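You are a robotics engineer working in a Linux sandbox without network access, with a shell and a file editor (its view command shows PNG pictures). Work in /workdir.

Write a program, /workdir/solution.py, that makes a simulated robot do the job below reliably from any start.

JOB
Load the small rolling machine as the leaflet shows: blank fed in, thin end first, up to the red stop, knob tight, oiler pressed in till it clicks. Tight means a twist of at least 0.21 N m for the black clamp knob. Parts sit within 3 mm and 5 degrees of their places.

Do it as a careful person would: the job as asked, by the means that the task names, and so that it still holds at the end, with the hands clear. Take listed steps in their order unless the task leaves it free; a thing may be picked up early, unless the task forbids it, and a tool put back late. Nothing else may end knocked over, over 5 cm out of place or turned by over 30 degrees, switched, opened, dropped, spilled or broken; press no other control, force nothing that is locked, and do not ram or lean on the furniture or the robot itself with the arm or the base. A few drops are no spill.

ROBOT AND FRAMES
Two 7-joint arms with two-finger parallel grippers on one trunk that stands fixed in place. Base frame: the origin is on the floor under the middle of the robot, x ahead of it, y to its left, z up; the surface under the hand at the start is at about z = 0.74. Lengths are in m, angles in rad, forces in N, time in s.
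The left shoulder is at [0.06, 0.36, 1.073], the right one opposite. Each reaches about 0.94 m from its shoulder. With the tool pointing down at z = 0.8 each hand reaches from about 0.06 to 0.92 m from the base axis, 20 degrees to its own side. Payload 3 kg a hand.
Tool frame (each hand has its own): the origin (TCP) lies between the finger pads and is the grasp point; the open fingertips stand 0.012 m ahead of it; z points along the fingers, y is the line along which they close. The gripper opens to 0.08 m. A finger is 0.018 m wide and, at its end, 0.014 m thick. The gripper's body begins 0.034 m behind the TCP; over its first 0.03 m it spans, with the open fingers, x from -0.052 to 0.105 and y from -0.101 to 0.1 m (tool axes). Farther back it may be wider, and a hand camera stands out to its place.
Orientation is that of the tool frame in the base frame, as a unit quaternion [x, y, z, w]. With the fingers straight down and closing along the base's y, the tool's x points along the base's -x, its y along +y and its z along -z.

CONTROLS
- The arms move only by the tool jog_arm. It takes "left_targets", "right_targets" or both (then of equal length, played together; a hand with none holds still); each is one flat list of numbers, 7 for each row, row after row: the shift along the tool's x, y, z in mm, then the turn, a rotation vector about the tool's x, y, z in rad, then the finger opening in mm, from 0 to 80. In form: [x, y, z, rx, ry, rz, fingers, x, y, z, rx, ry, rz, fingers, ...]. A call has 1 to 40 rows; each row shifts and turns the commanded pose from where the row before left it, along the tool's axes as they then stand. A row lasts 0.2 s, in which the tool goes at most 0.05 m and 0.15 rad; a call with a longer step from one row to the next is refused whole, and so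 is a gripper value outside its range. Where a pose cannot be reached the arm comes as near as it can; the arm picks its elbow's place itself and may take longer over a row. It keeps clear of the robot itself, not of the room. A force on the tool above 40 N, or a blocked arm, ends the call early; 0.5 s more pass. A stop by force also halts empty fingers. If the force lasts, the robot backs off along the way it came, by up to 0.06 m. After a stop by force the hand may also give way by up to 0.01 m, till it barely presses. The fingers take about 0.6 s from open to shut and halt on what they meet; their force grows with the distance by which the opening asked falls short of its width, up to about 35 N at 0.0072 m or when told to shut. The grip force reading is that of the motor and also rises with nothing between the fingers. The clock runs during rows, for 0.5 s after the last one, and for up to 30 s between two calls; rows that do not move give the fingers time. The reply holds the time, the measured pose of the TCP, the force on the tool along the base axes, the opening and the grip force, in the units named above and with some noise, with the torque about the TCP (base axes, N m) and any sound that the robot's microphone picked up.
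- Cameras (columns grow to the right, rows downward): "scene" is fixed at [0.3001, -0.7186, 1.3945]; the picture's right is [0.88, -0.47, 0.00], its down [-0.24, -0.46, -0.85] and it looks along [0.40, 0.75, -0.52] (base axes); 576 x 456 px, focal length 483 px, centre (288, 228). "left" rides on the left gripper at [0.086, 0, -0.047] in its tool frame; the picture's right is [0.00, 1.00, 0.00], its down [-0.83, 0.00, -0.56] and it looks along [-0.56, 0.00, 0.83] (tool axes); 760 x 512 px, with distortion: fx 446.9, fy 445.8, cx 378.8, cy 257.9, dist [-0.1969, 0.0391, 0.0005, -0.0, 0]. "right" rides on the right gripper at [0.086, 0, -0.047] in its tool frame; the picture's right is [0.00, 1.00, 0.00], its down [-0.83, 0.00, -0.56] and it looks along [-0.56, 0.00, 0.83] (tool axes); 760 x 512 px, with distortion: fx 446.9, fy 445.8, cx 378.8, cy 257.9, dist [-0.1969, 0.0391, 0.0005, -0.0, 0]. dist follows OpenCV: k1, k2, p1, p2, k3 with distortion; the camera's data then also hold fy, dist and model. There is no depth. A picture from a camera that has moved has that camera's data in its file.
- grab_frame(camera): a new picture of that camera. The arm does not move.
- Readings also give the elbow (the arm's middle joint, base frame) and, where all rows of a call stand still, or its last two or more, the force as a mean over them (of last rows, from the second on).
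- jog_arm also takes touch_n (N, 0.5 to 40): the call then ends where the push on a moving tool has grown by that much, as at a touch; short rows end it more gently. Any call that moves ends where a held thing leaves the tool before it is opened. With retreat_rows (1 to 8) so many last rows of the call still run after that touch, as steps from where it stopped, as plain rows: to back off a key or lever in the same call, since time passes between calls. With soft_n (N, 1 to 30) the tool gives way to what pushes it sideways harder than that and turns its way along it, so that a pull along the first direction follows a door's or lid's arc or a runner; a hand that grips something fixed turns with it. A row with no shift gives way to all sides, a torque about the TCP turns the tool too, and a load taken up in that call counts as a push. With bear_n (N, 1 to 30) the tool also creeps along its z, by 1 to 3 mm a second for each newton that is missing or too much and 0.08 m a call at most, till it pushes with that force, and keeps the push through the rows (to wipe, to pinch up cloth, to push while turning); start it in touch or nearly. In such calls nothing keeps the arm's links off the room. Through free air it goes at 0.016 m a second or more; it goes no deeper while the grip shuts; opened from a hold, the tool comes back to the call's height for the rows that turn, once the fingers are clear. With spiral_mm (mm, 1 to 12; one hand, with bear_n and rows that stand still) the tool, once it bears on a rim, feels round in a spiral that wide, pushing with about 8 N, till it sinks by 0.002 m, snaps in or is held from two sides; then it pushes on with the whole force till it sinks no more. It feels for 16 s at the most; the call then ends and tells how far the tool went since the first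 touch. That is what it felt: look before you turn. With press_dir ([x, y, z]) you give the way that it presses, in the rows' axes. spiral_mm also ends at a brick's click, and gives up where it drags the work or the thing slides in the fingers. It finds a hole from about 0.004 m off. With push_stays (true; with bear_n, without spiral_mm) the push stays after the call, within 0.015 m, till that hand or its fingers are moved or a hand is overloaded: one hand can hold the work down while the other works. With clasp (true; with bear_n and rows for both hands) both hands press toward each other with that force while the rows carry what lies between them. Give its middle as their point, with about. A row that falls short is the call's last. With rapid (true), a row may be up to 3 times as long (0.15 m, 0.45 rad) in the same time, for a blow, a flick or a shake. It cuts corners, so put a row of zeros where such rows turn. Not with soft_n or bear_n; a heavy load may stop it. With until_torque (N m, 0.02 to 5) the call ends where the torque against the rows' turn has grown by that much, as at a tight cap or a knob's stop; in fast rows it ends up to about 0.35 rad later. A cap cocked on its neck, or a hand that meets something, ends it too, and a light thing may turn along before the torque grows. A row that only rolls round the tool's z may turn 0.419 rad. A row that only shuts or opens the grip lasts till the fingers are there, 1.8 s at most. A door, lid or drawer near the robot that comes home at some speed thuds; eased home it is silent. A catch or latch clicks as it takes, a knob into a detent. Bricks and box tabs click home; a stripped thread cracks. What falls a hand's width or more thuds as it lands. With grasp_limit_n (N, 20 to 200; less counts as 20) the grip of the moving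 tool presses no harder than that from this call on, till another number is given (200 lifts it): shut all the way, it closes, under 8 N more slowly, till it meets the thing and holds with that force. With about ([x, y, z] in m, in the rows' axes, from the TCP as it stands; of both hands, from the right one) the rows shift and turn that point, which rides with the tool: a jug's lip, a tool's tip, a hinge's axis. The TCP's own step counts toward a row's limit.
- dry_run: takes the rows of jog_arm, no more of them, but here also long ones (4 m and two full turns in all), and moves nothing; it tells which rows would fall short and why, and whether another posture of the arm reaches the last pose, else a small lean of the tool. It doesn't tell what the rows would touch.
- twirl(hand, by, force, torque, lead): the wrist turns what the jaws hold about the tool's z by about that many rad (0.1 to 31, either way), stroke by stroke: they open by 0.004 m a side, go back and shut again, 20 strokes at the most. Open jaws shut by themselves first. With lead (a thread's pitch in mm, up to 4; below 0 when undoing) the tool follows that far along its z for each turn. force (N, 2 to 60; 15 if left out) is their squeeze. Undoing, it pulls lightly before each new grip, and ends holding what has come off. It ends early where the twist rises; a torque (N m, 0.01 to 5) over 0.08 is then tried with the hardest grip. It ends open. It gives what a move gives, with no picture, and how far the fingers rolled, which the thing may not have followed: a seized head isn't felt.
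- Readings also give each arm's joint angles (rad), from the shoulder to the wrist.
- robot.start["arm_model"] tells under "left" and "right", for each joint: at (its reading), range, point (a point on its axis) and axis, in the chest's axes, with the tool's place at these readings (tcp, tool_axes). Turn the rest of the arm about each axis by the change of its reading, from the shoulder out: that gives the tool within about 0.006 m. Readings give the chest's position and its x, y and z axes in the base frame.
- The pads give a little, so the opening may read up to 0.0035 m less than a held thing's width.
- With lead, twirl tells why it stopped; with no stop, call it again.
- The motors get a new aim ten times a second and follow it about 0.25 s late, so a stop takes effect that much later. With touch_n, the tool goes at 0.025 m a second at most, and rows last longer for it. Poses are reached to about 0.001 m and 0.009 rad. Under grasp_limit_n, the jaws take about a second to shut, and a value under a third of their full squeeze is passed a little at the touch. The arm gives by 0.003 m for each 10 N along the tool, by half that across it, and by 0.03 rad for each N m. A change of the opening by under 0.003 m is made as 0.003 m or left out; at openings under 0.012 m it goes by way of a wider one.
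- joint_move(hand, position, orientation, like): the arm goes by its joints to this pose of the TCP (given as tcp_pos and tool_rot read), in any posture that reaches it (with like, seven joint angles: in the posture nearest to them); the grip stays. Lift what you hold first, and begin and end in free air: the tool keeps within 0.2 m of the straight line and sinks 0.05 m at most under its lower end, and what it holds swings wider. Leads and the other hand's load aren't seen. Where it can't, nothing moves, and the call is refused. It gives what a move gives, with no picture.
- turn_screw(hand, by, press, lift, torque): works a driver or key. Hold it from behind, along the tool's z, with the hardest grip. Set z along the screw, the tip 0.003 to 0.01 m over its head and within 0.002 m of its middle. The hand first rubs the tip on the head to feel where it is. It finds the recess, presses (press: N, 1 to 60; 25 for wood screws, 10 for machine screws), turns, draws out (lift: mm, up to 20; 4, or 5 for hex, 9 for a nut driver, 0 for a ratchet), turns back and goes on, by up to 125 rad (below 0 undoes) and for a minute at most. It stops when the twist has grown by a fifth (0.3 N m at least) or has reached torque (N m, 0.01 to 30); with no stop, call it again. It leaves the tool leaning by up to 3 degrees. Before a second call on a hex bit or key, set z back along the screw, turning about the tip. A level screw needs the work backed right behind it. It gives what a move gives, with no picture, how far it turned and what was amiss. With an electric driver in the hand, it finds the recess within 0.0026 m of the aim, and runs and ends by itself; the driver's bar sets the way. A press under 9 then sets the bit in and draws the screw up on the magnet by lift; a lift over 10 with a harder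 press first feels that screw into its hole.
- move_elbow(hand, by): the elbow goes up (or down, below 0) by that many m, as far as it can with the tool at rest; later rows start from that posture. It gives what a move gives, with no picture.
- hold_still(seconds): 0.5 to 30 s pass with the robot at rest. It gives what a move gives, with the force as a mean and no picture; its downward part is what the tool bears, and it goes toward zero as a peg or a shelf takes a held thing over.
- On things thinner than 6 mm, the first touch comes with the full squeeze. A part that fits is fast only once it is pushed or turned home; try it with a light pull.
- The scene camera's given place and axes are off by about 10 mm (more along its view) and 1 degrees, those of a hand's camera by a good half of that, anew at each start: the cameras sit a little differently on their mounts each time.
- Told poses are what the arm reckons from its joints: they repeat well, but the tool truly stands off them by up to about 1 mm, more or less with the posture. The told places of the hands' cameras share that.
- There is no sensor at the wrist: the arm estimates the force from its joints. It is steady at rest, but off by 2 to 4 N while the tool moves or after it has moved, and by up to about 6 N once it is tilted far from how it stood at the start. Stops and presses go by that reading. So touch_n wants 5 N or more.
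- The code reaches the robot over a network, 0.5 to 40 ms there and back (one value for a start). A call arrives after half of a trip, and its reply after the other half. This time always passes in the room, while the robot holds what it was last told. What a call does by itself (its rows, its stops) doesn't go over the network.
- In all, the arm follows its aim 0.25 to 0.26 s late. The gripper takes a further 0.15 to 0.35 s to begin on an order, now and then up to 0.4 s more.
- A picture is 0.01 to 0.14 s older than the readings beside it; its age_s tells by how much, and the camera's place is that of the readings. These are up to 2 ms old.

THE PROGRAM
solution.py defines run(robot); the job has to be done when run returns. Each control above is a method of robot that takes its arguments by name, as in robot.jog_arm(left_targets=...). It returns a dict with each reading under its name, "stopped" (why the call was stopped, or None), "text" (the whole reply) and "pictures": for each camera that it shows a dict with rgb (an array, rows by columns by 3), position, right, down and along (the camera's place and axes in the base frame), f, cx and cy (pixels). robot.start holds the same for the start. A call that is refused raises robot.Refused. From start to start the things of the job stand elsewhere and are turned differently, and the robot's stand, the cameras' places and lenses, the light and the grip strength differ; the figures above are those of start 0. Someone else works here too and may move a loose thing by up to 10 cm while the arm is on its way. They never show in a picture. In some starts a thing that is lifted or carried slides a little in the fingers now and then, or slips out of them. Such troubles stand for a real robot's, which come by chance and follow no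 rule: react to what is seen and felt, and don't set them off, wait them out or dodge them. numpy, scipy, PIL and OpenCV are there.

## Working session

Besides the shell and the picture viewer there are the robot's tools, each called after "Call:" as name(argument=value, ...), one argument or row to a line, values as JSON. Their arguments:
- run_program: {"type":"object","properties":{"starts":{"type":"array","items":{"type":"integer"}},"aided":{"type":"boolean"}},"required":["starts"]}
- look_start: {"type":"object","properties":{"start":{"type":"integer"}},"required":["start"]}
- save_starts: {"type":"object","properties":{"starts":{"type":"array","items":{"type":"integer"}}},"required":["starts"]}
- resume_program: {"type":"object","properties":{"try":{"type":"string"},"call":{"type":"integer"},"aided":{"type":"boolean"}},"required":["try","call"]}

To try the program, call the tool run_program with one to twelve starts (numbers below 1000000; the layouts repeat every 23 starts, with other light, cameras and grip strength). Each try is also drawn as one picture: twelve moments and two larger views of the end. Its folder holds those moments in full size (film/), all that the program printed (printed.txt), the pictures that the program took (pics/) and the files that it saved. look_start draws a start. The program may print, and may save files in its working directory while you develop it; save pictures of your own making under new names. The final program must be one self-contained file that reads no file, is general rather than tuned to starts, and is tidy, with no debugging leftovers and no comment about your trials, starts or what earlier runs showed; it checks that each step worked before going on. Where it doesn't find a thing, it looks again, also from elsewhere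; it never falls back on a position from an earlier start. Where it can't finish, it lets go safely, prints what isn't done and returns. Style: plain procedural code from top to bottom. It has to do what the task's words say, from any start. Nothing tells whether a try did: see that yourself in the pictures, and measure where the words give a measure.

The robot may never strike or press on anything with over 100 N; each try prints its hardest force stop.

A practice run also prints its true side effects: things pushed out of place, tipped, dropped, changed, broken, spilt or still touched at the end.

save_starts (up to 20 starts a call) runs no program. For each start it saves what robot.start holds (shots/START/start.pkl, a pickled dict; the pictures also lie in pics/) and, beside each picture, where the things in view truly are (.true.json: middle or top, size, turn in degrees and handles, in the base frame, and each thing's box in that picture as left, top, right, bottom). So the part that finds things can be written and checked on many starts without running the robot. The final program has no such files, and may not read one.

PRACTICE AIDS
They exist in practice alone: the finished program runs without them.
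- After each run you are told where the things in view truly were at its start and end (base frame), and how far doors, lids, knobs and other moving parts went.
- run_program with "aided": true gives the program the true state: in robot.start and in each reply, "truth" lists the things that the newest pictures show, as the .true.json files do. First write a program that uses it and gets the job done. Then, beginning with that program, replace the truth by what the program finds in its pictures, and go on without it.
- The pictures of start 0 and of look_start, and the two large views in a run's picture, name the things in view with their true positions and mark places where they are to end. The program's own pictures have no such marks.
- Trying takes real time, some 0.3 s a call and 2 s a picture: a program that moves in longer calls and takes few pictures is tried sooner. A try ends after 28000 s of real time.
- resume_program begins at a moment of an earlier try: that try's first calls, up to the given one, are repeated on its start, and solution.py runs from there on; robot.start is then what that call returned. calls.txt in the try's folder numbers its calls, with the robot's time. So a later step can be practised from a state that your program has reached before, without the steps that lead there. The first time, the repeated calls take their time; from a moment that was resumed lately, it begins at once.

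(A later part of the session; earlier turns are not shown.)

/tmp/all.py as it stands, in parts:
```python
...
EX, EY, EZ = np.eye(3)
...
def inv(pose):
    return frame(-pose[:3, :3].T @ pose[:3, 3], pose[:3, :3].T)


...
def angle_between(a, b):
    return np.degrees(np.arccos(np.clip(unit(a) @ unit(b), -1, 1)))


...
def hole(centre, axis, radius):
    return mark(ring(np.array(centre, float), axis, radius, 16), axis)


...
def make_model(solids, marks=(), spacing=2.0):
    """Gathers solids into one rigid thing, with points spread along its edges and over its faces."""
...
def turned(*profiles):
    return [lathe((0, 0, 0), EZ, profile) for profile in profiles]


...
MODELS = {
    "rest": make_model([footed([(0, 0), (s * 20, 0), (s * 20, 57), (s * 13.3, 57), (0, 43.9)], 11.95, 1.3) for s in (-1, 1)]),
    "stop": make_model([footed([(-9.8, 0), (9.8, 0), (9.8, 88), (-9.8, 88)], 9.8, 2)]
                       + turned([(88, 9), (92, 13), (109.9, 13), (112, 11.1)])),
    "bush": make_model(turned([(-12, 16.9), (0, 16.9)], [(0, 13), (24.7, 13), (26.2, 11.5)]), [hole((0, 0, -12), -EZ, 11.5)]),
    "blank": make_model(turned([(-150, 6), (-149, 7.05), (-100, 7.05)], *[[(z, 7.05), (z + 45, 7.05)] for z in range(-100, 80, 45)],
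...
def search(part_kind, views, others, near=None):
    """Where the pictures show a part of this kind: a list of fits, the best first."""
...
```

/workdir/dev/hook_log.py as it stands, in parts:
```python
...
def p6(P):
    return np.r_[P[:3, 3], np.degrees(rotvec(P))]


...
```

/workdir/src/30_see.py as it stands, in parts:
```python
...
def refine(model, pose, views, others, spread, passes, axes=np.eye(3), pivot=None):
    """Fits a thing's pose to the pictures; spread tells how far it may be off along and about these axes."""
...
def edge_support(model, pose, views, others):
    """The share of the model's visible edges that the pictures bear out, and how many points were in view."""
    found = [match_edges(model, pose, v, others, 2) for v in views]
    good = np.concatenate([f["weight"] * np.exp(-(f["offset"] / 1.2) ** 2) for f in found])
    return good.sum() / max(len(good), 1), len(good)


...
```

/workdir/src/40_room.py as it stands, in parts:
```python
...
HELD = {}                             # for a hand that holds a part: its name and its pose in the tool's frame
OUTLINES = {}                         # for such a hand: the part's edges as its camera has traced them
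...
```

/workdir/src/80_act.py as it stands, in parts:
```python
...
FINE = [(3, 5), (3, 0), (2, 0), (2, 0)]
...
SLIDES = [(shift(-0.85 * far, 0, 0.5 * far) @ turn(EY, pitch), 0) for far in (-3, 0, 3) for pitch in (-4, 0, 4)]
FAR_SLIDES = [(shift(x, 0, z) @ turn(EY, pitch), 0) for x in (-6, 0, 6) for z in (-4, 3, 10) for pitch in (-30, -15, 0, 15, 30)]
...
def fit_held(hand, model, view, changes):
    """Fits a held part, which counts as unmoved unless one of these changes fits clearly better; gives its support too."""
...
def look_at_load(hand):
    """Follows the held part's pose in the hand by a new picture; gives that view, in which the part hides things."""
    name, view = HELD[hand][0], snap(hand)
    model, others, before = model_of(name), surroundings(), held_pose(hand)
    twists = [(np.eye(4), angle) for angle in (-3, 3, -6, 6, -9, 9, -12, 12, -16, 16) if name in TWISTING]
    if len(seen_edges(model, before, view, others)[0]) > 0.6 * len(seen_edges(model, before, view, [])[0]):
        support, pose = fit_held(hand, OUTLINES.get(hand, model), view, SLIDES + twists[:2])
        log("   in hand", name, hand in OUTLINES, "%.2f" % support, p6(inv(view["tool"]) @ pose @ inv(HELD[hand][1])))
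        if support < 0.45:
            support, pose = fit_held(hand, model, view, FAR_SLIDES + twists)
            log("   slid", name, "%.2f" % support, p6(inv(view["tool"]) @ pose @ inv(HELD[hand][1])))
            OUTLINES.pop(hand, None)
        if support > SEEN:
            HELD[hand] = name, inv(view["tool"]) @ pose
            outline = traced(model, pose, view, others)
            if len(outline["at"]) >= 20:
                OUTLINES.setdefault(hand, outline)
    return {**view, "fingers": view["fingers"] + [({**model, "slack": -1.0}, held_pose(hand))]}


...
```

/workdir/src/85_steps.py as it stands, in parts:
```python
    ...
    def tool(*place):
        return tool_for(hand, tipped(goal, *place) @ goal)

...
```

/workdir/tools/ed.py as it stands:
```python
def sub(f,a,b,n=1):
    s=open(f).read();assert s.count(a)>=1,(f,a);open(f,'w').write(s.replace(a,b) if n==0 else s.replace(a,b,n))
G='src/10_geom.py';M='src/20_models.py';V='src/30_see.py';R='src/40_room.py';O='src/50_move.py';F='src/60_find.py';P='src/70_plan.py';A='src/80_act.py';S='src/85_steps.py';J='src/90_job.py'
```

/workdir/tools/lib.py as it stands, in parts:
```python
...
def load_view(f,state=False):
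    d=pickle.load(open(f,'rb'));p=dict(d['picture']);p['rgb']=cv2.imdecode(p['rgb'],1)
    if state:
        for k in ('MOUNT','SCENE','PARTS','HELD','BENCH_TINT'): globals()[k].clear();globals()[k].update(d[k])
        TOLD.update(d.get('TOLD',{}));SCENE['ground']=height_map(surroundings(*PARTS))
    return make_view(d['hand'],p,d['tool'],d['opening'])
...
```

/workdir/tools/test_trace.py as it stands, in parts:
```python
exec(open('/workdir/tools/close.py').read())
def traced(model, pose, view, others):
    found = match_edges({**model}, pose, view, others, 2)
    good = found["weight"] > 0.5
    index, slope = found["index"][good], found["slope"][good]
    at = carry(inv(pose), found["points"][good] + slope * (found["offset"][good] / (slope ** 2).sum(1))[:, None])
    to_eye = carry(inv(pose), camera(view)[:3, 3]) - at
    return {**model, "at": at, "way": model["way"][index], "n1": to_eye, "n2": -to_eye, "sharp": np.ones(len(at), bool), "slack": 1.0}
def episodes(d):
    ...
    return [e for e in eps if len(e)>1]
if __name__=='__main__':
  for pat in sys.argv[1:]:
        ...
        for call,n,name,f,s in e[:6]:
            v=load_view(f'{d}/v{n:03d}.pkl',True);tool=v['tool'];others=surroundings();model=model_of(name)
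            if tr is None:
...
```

```bash
cd /workdir && cat > /tmp/a.py <<'E'
import sys;sys.argv=sys.argv[:1]
exec(open('/workdir/tools/test_trace.py').read().split("if __name__")[0].replace('def traced','def traced0'))
alts={'now':MODELS['bush']}
for nm,(a,b,c) in {'c1':(16.3,-11.3,17.0),'c2':(16.0,-11.0,17.0),'c3':(16.2,-11.2,16.95)}.items():
    alts[nm]=make_model(turned([(-12,a),(b,c),(0,c)],[(0,13),(24.7,13),(26.2,11.5)]),[hole((0,0,-12),-EZ,11.5)])
for d in sorted(glob.glob('/workdir/runs/04[29]*')):
  for e in episodes(d)[:6]:
    call,n,name,f,s=e[0]
    if name!='bush': continue
    v=load_view(f'{d}/v{n:03d}.pkl',True);tool=v['tool'];ih=HELD[v['hand']][1];out=[]
    for k,m in alts.items():
        r=[]
        for ch,_ in [(np.eye(4),0)]+SLIDES:
            play=1 if not r else 3
            p=refine(m,tool@ch@ih,[v],[],[play,.5,play,.004*play,.0015*play**3,.004],[(4,14)]*(play>1)+FINE,tool[:3,:3],tool[:3,3])
            r.append((edge_support(m,p,[v],[])[0],p6(inv(tool)@p@inv(ih))[[0,2,4]]))
        b=max(r,key=lambda x:x[0]);out.append('%s %.2f %s %.2f %s'%(k,r[0][0],r[0][1].round(1),b[0],b[1].round(1)))
    print(d[-7:],'%4.0f'%angle_between(ih[:3,2],(-.88,0,.48)),' | '.join(out).replace('  ',' '))
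E
python /tmp/a.py
```

```text
start47   18 now 0.70 [-0.9 0.3 -0. ] 0.75 [-2.7 1.2 3.5] | c1 0.54 [-0.3 0.2 -0. ] 0.55 [-0.7 0.5 0.4] | c2 0.42 [ 0.  0.2 -0. ] 0.50 [ 0.1 -0.9 4.2] | c3 0.51 [-0.1 0.2 -0. ] 0.54 [-1.5 0.9 3.2]
start53    9 now 0.58 [-0. -0.3 0. ] 0.63 [ 0.1 0.2 -3.2] | c1 0.58 [ 0.4 -0.3 0. ] 0.59 [ 0.6 -0.4 0.2] | c2 0.47 [ 0.5 -0.4 0. ] 0.50 [-0.1 -0.3 2.9] | c3 0.53 [ 0.6 -0.5 0. ] 0.57 [ 0.8 -0.6 0.6]
start60    9 now 0.69 [ 0.2 -0.5 0. ] 0.81 [-3.2 2.4 3.8] | c1 0.65 [ 0.3 -0.3 0. ] 0.67 [ 0.4 -0.4 0.2] | c2 0.52 [ 0.8 -0.6 0. ] 0.58 [ 0.7 -1.6 5.9] | c3 0.61 [ 0.6 -0.5 0. ] 0.66 [ 0.9 -0.7 0.3]
start61   19 now 0.64 [-0.3 -0.5 0. ] 0.73 [-0.  0.1 -3.4] | c1 0.67 [ 0. -0.3 0. ] 0.68 [-0. -0.3 0.1] | c2 0.50 [ 0.4 -0.5 0. ] 0.55 [ 0.2 -0.4 1.1] | c3 0.64 [ 0.3 -0.5 0. ] 0.65 [ 0.3 -0.5 0.3]
start69  131 now 0.65 [ 0.1 -0.4 0. ] 0.67 [ 0.1 -0.3 0.4] | c1 0.71 [ 0.2 -0.7 0. ] 0.72 [ 0.3 -0.7 0. ] | c2 0.72 [ 0.5 -1.  0. ] 0.72 [ 0.5 -1.  0. ] | c3 0.71 [ 0.3 -0.8 0. ] 0.72 [ 0.4 -0.8 -0. ]
start70   19 now 0.55 [ 0.3 -0.7 0. ] 0.60 [-0.5 0.5 -1.4] | c1 0.58 [ 0.7 -0.6 0. ] 0.60 [ 0.9 -0.7 -0. ] | c2 0.47 [ 1. -0.7 0. ] 0.48 [ 1.5 -1. -0.1] | c3 0.57 [ 1. -0.8 0. ] 0.58 [ 1.2 -0.9 0.1]
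start71  131 now 0.67 [-0.1 0.1 0. ] 0.69 [-0.1 0.1 0.1] | c1 0.69 [ 0.2 -0.2 -0. ] 0.70 [ 0.2 -0.3 -0.2] | c2 0.69 [ 0.4 -0.6 -0. ] 0.71 [ 0.5 -0.6 -0.3] | c3 0.68 [ 0.3 -0.4 -0. ] 0.70 [ 0.3 -0.4 -0.2]
start72    9 now 0.59 [-0.2 -0.1 -0. ] 0.91 [-2.2 1.3 -4.1] | c1 0.62 [ 0.3 -0.  0. ] 0.76 [ 1.2 -0.9 4.5] | c2 0.48 [ 0.4 0.3 -0. ] 0.59 [ 2. -1.3 4.3] | c3 0.59 [0.3 0.2 0. ] 0.73 [ 1.2 -0.7 4.7]
start72   19 now 0.13 [-0.2 -0.3 -0. ] 0.21 [ 4.2 0.6 -0. ] | c1 0.10 [-0.4 -0.2 -0. ] 0.35 [-3.6 -2.4 -4.8] | c2 0.11 [-0.3 -0.2 -0. ] 0.33 [-4.2 -1.8 -4.7] | c3 0.11 [-0.4 -0.2 -0. ] 0.33 [-3.9 -2.1 -4.8]
start72    9 now 0.63 [0.3 0.2 0. ] 0.82 [ 0.7 -0.3 4.6] | c1 0.58 [0.3 0.3 0. ] 0.76 [ 1.6 -0.9 4.6] | c2 0.57 [0.5 0.5 0. ] 0.63 [ 3. -1.7 4.2] | c3 0.59 [0.5 0.4 0. ] 0.84 [ 2.1 -1.2 4.7]
start73  132 now 0.65 [ 0.1 -0.4 0. ] 0.65 [ 0.1 -0.4 0. ] | c1 0.66 [ 0.2 -0.6 -0. ] 0.66 [ 0.3 -0.7 -0.2] | c2 0.67 [ 0.5 -1. -0. ] 0.68 [ 0.5 -1.1 -0.2] | c3 0.65 [ 0.3 -0.7 -0. ] 0.65 [ 0.4 -0.8 -0.3]
start74   19 now 0.65 [ 0.2 -0.9 0. ] 0.67 [ 0.2 -0.9 0.5] | c1 0.63 [ 0.4 -0.7 0. ] 0.63 [ 0.5 -0.7 -0. ] | c2 0.52 [ 0.8 -0.9 0. ] 0.53 [ 0.8 -0.9 0.9] | c3 0.62 [ 0.7 -0.9 0. ] 0.63 [ 0.8 -0.9 0.2]
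start74  131 now 0.71 [ 0.3 -0.  0. ] 0.71 [ 0.4 -0.  0. ] | c1 0.72 [ 0.5 -0.3 -0. ] 0.73 [ 0.5 -0.3 -0.2] | c2 0.70 [ 0.8 -0.6 -0. ] 0.72 [ 0.8 -0.7 -0.3] | c3 0.71 [ 0.6 -0.4 -0. ] 0.73 [ 0.6 -0.5 -0.3]
start75    9 now 0.69 [0.2 0.3 0. ] 0.80 [-1.2 1.4 4.7] | c1 0.44 [0.1 0.6 0. ] 0.53 [-0.5 0.9 4.9] | c2 0.40 [0.3 0.6 0. ] 0.48 [ 2.1 -1.1 4.3] | c3 0.41 [0.3 0.6 0. ] 0.48 [-1.  1.3 5.2]
start76    8 now 0.70 [-0.5 -0.1 0. ] 0.84 [-1.4 0.3 4.6] | c1 0.49 [-0.5 0.1 0. ] 0.62 [-1.4 0.4 5. ] | c2 0.44 [-0.3 0.2 -0. ] 0.53 [ 1.7 -2.1 4.3] | c3 0.46 [-0.4 0.1 0. ] 0.59 [ 0.8 -1.3 4.9]
```

```bash
cd /workdir && cat > /tmp/e.py <<'E'
exec(open('tools/ed.py').read())
sub(A,'''        support, pose = fit_held(hand, OUTLINES.get(hand, model), view, SLIDES + twists[:2])
''','''        slides = SLIDES + twists[:2] if hand in OUTLINES or name == "blank" else []
        support, pose = fit_held(hand, OUTLINES.get(hand, model), view, slides)
''')
sub(A,'''        if support < 0.45:
            support, pose = fit_held(hand, model, view, FAR_SLIDES + twists)''','''        if support < 0.4:
            support, pose = fit_held(hand, model, view, SLIDES + FAR_SLIDES + twists)''')
E
python /tmp/e.py; cat > tools/test_hand.py <<'E'
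exec(open('/workdir/tools/close.py').read())
def episodes(d):
    eps=[];last=None
    for l in open(d+'/log.txt'):
        m=re.match(r'\s*[\d.]+ #(\d+)\s+\[view (\d+)',l)
        if m: last=(int(m[1]),int(m[2]))
        if ' grip ' in l and 'stroke' not in l: eps.append([])
        m=re.search(r'in hand ',l)
        if m and eps: eps[-1].append(last)
    return [e for e in eps if len(e)>1]
CUR={}
def snap(h): return CUR['v']
def tool_pose(h): return CUR['v']['tool']
def log(*a): CUR['log'].append(a)
for pat in sys.argv[1:]:
    for d in sorted(glob.glob('/workdir/runs/'+pat+'*')):
      for e in episodes(d):
        keep=None;out=[];OUTLINES.clear();flag=False
        for call,n in e[:7]:
            v=CUR['v']=load_view(f'{d}/v{n:03d}.pkl',True);h=v['hand'];CUR['log']=[]
            if keep: HELD[h]=keep
            else: first=HELD[h][1]
            was=HELD[h][1];t=time.time()
            look_at_load(h);keep=HELD[h];ch=p6(keep[1]@inv(was))
            s='/'.join(str(a[-2]) for a in CUR['log']) or 'hid'
            if np.abs(ch).max()>0.8 or len(CUR['log'])>1: s='#%d %s%s'%(call,s,np.round(ch,1));flag=True
            out.append(s)
        tot=p6(keep[1]@inv(first))
        if flag or np.abs(tot).max()>1: print(d[-11:],keep[0],' '.join(out),'TOTAL',tot.round(1),flush=True)
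E
(python tools/test_hand.py 049 > /tmp/t1.txt 2>&1 &  python tools/test_hand.py 042 030 046 047 044 036 > /tmp/t2.txt 2>&1; wait); cat /tmp/t1.txt /tmp/t2.txt | sed 's/  */ /g' | cut -c1-260
```

```text
049_start69 stop #82 0.85[ 0.5 0.1 -0.8 -0.1 0. -0.1] 0.85 0.87 0.85 TOTAL [ 0.1 0.1 -0.6 -0.1 0. -0.4]
049_start69 blank #152 0.88[ 0. -0.1 -1.3 -0. 0. 0. ] 0.91 0.90 TOTAL [ 0. -0.1 -1.3 -0. 0. 0. ]
049_start69 pusher 0.94 0.95 0.95 #205 0.95[-0. -0. -0.1 0. 1.1 0. ] #216 0.94[-0. 0. -0.1 -0. 1.1 0. ] 0.91 TOTAL [-0.1 -0.1 -0.6 -0. 2.2 0. ]
049_start69 oiler #410 0.79[ 0.6 0.1 -0.8 -0. -0. 0. ] #412 0.71[ 0.5 -0. 1.3 0. -0. -0. ] 0.81 0.91 TOTAL [ 1.1 -0. 0.6 0. -0. -0. ]
049_start71 rear rest #57 0.79[ 0.2 -0.1 -0.9 -0.1 0. 0. ] 0.78 0.78 0.74 TOTAL [ 0.2 -0.1 -0.8 0. 0. 0.1]
049_start71 blank #146 0.08/0.96[-1.1 -0. 0.1 0.1 13.2 0. ] 0.93 0.79 0.89 0.77 0.68 0.61 TOTAL [-1.1 -0. 0.2 0.1 13.3 0. ]
049_start72 stop hid #83 0.84[ 0.3 -0.1 0.2 -0.3 0. 1.3] 0.79 0.87 TOTAL [-0.3 -0.1 0.6 -0.3 0. 0.9]
049_start72 bush #271 0.13/0.62[ 4.3 -0.1 -6.7 -0. -16.2 0. ] 0.87 hid hid hid 0.71 #292 0.17/0.66[ 5.6 0.1 -4.9 0.1 -32.2 -0. ] TOTAL [ 12.9 0.1 -8.4 0.1 -48.4 -0. ]
049_start73 pusher #192 0.83[ 0.9 -0.1 0.1 -0.1 0. -0. ] 0.92 0.91 0.80 TOTAL [ 0.7 -0.1 0.4 -0. -0. -0. ]
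049_start73 guard #395 0.65[ 1.2 -0.1 0.8 -0.1 0. -0.1] 0.81 0.81 TOTAL [ 1.2 -0. 0.8 -0.1 0. -0.1]
049_start73 guard 0.72 0.82 #422 0.78[ 0. -0. 0.2 -1.4 -0.4 3.7] 0.76 0.78 0.79 0.78 TOTAL [ 0.4 0.1 -0.6 -1.5 -0.4 3.9]
049_start74 bush #107 0.65[ 0.2 0. -0.9 0. 0. 0. ] 0.88 0.84 0.86 TOTAL [-0.1 0.1 -0.8 0. 0. -0. ]
049_start74 knob #209 0.61[-0.3 -0. -1.3 0. -0. 0.1] 0.86 0.86 TOTAL [-0.2 0. -1.3 -0. -0. 0.1]
049_start75 pusher #187 0.78[-0.1 -0.1 -0.9 0.3 -0. -0. ] 0.95 0.94 0.91 TOTAL [-0.1 -0.1 -0.8 0.1 0. 0.1]
049_start76 blank #218 0.80[-2.5 -0. 5.8 -0. -0.8 -0. ] 0.83 0.82 TOTAL [-2.5 -0.1 5.5 -0. -0.8 0. ]
049_start76 knob #299 0.59[-0.5 -0. -1.5 0. -0. -0.1] 0.94 0.85 TOTAL [-0.5 -0. -1.4 0. -0. -0.1]
042_start47 bush #108 0.70[-0.9 -0. 0.3 0. -0. -0. ] 0.89 0.77 TOTAL [-1. -0. 0.3 -0. -0. 0. ]
042_start47 blank #142 0.77[ 0. -0.1 -0.2 -0. 4.5 0. ] 0.80 0.82 TOTAL [ 0. -0.1 -0.5 -0. 4.5 0. ]
042_start61 blank #316 0.70[ 0. -0.1 2. -0. -0. -0. ] 0.84 0.85 TOTAL [ 0. -0.1 1.2 -0. -0. -0.1]
030_start24 rear rest #78 0.37/0.93[ 2.9 0.6 0.7 0.6 0.2 -0. ] 0.89 0.89 TOTAL [3.2 0.5 0.9 0.5 0.2 0. ]
030_start24 stop #124 0.87[ 2.6 0.5 -0.7 0.2 0. -0.3] 0.89 hid hid TOTAL [ 2.3 0.4 -0.6 0.2 0. -0.2]
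030_start24 pusher #265 0.66[ 1.1 0.3 -1. -0.2 -0. 0.2] 1.00 0.97 TOTAL [ 1.2 0.3 -1. -0.1 -0. 0.2]
030_start24 pusher #287 0.69[ 1.2 0.3 -1. 0.1 0. 0.1] 0.99 0.96 TOTAL [ 1.2 0.3 -1. 0.1 0. 0.1]
030_start24 pusher #361 0.66[ 1.1 0.4 -1.2 0.1 0. -0. ] 0.99 0.97 TOTAL [ 1.2 0.4 -1.2 0.1 0. 0. ]
030_start24 pusher #498 0.69[ 1. 0.3 -0.9 -0. -0. 0.1] 0.99 0.97 TOTAL [ 1. 0.3 -0.9 0. 0. 0.1]
030_start24 pusher #585 0.70[ 1.2 0.3 -1.3 0.1 -0. 0. ] 0.99 0.97 TOTAL [ 1.2 0.3 -1.4 0.1 0. -0. ]
030_start24 pusher #615 0.61[ 0.3 0.6 -1. -0.1 0. 0.1] 0.98 0.97 TOTAL [ 0.4 0.6 -1. -0.1 0. 0. ]
030_start24 pusher #637 0.66[ 0.8 0.6 -1. -0.1 0. 0.1] 0.99 0.97 TOTAL [ 0.8 0.6 -1. -0.1 0.1 0. ]
030_start24 pusher #703 0.63[ 0.4 0.6 -0.8 -0.2 0. 0.2] 0.97 0.93 TOTAL [ 0.5 0.7 -0.9 -0.2 0.1 0.1]
030_start24 pusher #747 0.62[ 1.3 0.3 -0.9 -0.2 -0. 0.1] 0.99 0.84 TOTAL [ 1.6 0.3 -1.1 0. 0. 0. ]
030_start24 pusher #769 0.68[ 1.4 0.3 -1.2 0. 0. 0.1] 0.97 0.96 TOTAL [ 1.5 0.3 -1.2 0. 0. 0.1]
030_start24 pusher #821 0.67[ 1.2 0.2 -1.2 -0. -0. 0.1] 1.00 0.97 TOTAL [ 1.2 0.2 -1.2 0. 0. 0. ]
030_start24 pusher #843 0.69[ 1.3 0.3 -1.3 -0.2 -0. 0.1] 0.99 0.97 TOTAL [ 1.4 0.3 -1.3 -0.2 0. 0.2]
030_start24 pusher #865 0.69[ 1.7 0.3 -1.1 -0.1 -0. 0.1] 0.99 0.97 TOTAL [ 1.8 0.3 -1.2 -0. 0. 0.1]
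030_start24 pusher #909 0.63[ 1.2 0.2 -1.1 -0.1 -0. 0.1] 0.99 0.96 TOTAL [ 1.3 0.2 -1.2 -0.1 -0. 0.1]
030_start25 front rest #32 0.83[ 0.9 0.3 -0.3 -0. 0. 0. ] 0.92 0.90 0.95 TOTAL [ 0.9 0.3 -0.4 -0. 0.1 0. ]
030_start33 front rest #33 0.64[ 0.6 1.5 -0. -0.1 0. 0.1] 0.63 0.64 0.69 TOTAL [ 0.8 1.4 0.2 -0.2 0. 0.1]
030_start33 rear rest #80 0.63[ 0.6 1.4 -0.3 0. -0. 0. ] 0.67 0.69 0.66 TOTAL [ 0.5 1.4 -0.4 -0. 0. 0. ]
030_start33 stop #116 0.65[ 1.7 0.8 0.1 -0.3 0. 2.8] 0.90 0.86 0.88 TOTAL [ 1.2 0.8 0.5 -0.3 0. 2.9]
030_start33 guard #178 0.53[-0. 1.4 -0.6 -0. -0. -0. ] 0.77 0.80 TOTAL [ 0. 1.3 -0.5 -0.1 -0. -0. ]
030_start33 blank #200 0.79[-0.1 1.3 -0.2 -0.1 -0.3 0.1] 0.80 0.74 TOTAL [-0.1 1.4 -0.2 -0.1 -0.2 0. ]
030_start33 pusher #233 0.87[ 1.1 1.3 -0.4 0.1 -0. 0.1] 0.87 0.85 0.85 0.86 0.84 0.83 TOTAL [ 0.7 1.3 0.3 -0. 0.1 0.4]
030_start33 pusher #331 0.91[ 0. 1.3 -0.3 -0. -0. 0.2] 0.93 0.88 0.87 TOTAL [ 0.1 1.4 -0.7 -0. -0. 0.2]
030_start33 knob #363 0.54[-0.1 1.1 0.2 -0. -0. 0.1] 0.80 0.86 0.84 0.85 TOTAL [ 0.1 1.1 0.1 -0. -0. -0. ]
030_start33 oiler #503 0.59[ 2.5 1.1 -0.6 -0. 0. 0. ] 0.88 0.86 TOTAL [ 2.4 1.1 -0.5 -0. 0. 0. ]
030_start33 oiler #538 0.11/0.62[ 2.9 1.3 0.3 -0.2 -0.5 0. ] 0.86 0.85 TOTAL [ 3. 1.3 0.3 -0.2 -0.5 0.1]
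030_start33 guard #572 0.66[-0.1 1.4 -0.6 -0.2 -0. -0.2] 0.85 0.81 TOTAL [ 0. 1.4 -0.7 -0.1 -0.1 -0.1]
030_start33 guard #593 0.65[ 1.5 1. -0.1 0.6 -0.1 -0. ] 0.79 0.83 0.84 0.84 TOTAL [ 1.5 1.1 -0.1 0.5 -0.1 -0.1]
030_start41 front rest #33 0.69[0.9 0.5 0.2 0.2 0. 0.1] 0.89 0.91 0.89 TOTAL [0.9 0.5 0.2 0.1 0. 0.1]
030_start41 rear rest #58 0.86[ 0.6 0.9 -0.6 -0.1 0. -0. ] 0.89 0.86 0.77 TOTAL [ 0.7 0.8 -0.6 -0.1 0. -0. ]
030_start41 stop #82 0.83[ 2. 0.8 -0.5 0.3 0. -0.1] 0.88 hid hid TOTAL [ 1.8 0.8 -0.3 0.3 0. 0.1]
030_start41 bush #109 0.66[ 1.5 0.9 -0.1 -0. 0. 0. ] 0.81 hid TOTAL [ 1.4 0.9 -0.1 -0. 0. -0. ]
030_start41 blank #176 0.75[-0. 0.9 0.5 -0. 0. 0.3] 0.73 0.86 TOTAL [-0. 0.9 0.6 -0. -0. 0.2]
030_start41 pusher #209 0.85[ 0.8 0.9 -0.6 0. 0. 0.2] 0.95 0.93 0.93 0.94 0.94 0.93 TOTAL [ 0.9 0.9 -0.7 -0. 0. 0.1]
030_start41 oiler #471 0.60[ 1. 1.1 -0.3 -0.1 -0. 0.1] 0.84 0.85 TOTAL [ 0.9 1.1 -0.3 -0.1 0. 0.1]
030_start41 guard #515 0.62[ 1.6 0.9 -0. 0.1 0.1 -0.1] 0.92 0.86 0.85 0.86 0.85 0.86 TOTAL [ 1.5 1. -0. 0.1 0.2 0.4]
030_start41 guard #688 0.73[0.4 1. 0. 0.1 0. 0.1] 0.81 0.82 0.83 TOTAL [0.3 0.9 0. 0.2 0. 0.1]
046_start12 blank #190 0.55[-0.4 -0.9 0.6 0.2 -0. -0.4] 0.90 TOTAL [-0.4 -0.9 0.6 0.2 -0. -0.4]
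047_start12 blank #190 0.02/0.70[-8.3 -0.3 4.6 0.3 13.3 0.1] 0.96 TOTAL [-8.3 -0.3 4.6 0.3 13.3 0.1]
047_start12 blank #210 0.79[-0.2 -1. 0.3 0.1 -0. -0.1] 0.92 TOTAL [-0.2 -1. 0.3 0.1 -0. -0.1]
047_start12 blank #230 0.97[ 2.5 -1.1 -0.6 -0.1 3. -0.1] #233 0.68[-0. -0.1 -1. 0. 0. 0.4] TOTAL [ 2.4 -1.2 -1.6 -0.1 3. 0.3]
047_start12 blank #257 0.81[-0.9 -1. 1.1 0.1 -6.1 -0. ] 0.94 TOTAL [-0.9 -1. 1.2 0.1 -6.1 0. ]
044_start33 blank #201 0.02/0.86[ 1.8 1.4 -1.4 -0.2 17.9 -0.1] #204 0.95[-1.8 -0. 2.1 0.1 4.3 0. ] TOTAL [-0.1 1.3 0.6 -0.2 22.1 -0. ]
```

```bash
cd /workdir && wc -l src/*.py && cat tools/build.sh && cat dev/resume.txt dev/torture.txt
```

```text
   204 src/10_geom.py
   124 src/20_models.py
   291 src/30_see.py
   151 src/40_room.py
   204 src/50_move.py
   255 src/60_find.py
   237 src/70_plan.py
   512 src/80_act.py
   260 src/85_steps.py
   201 src/90_job.py
  2439 total
#!/bin/bash
# usage: build.sh [dev hook files...]  -> solution.py
cd /workdir; cat src/*.py "$@" > solution.py; python -c "import ast;ast.parse(open('solution.py').read())" && wc -l solution.py
042_start60 182 pusher
1.0 6 blank
```

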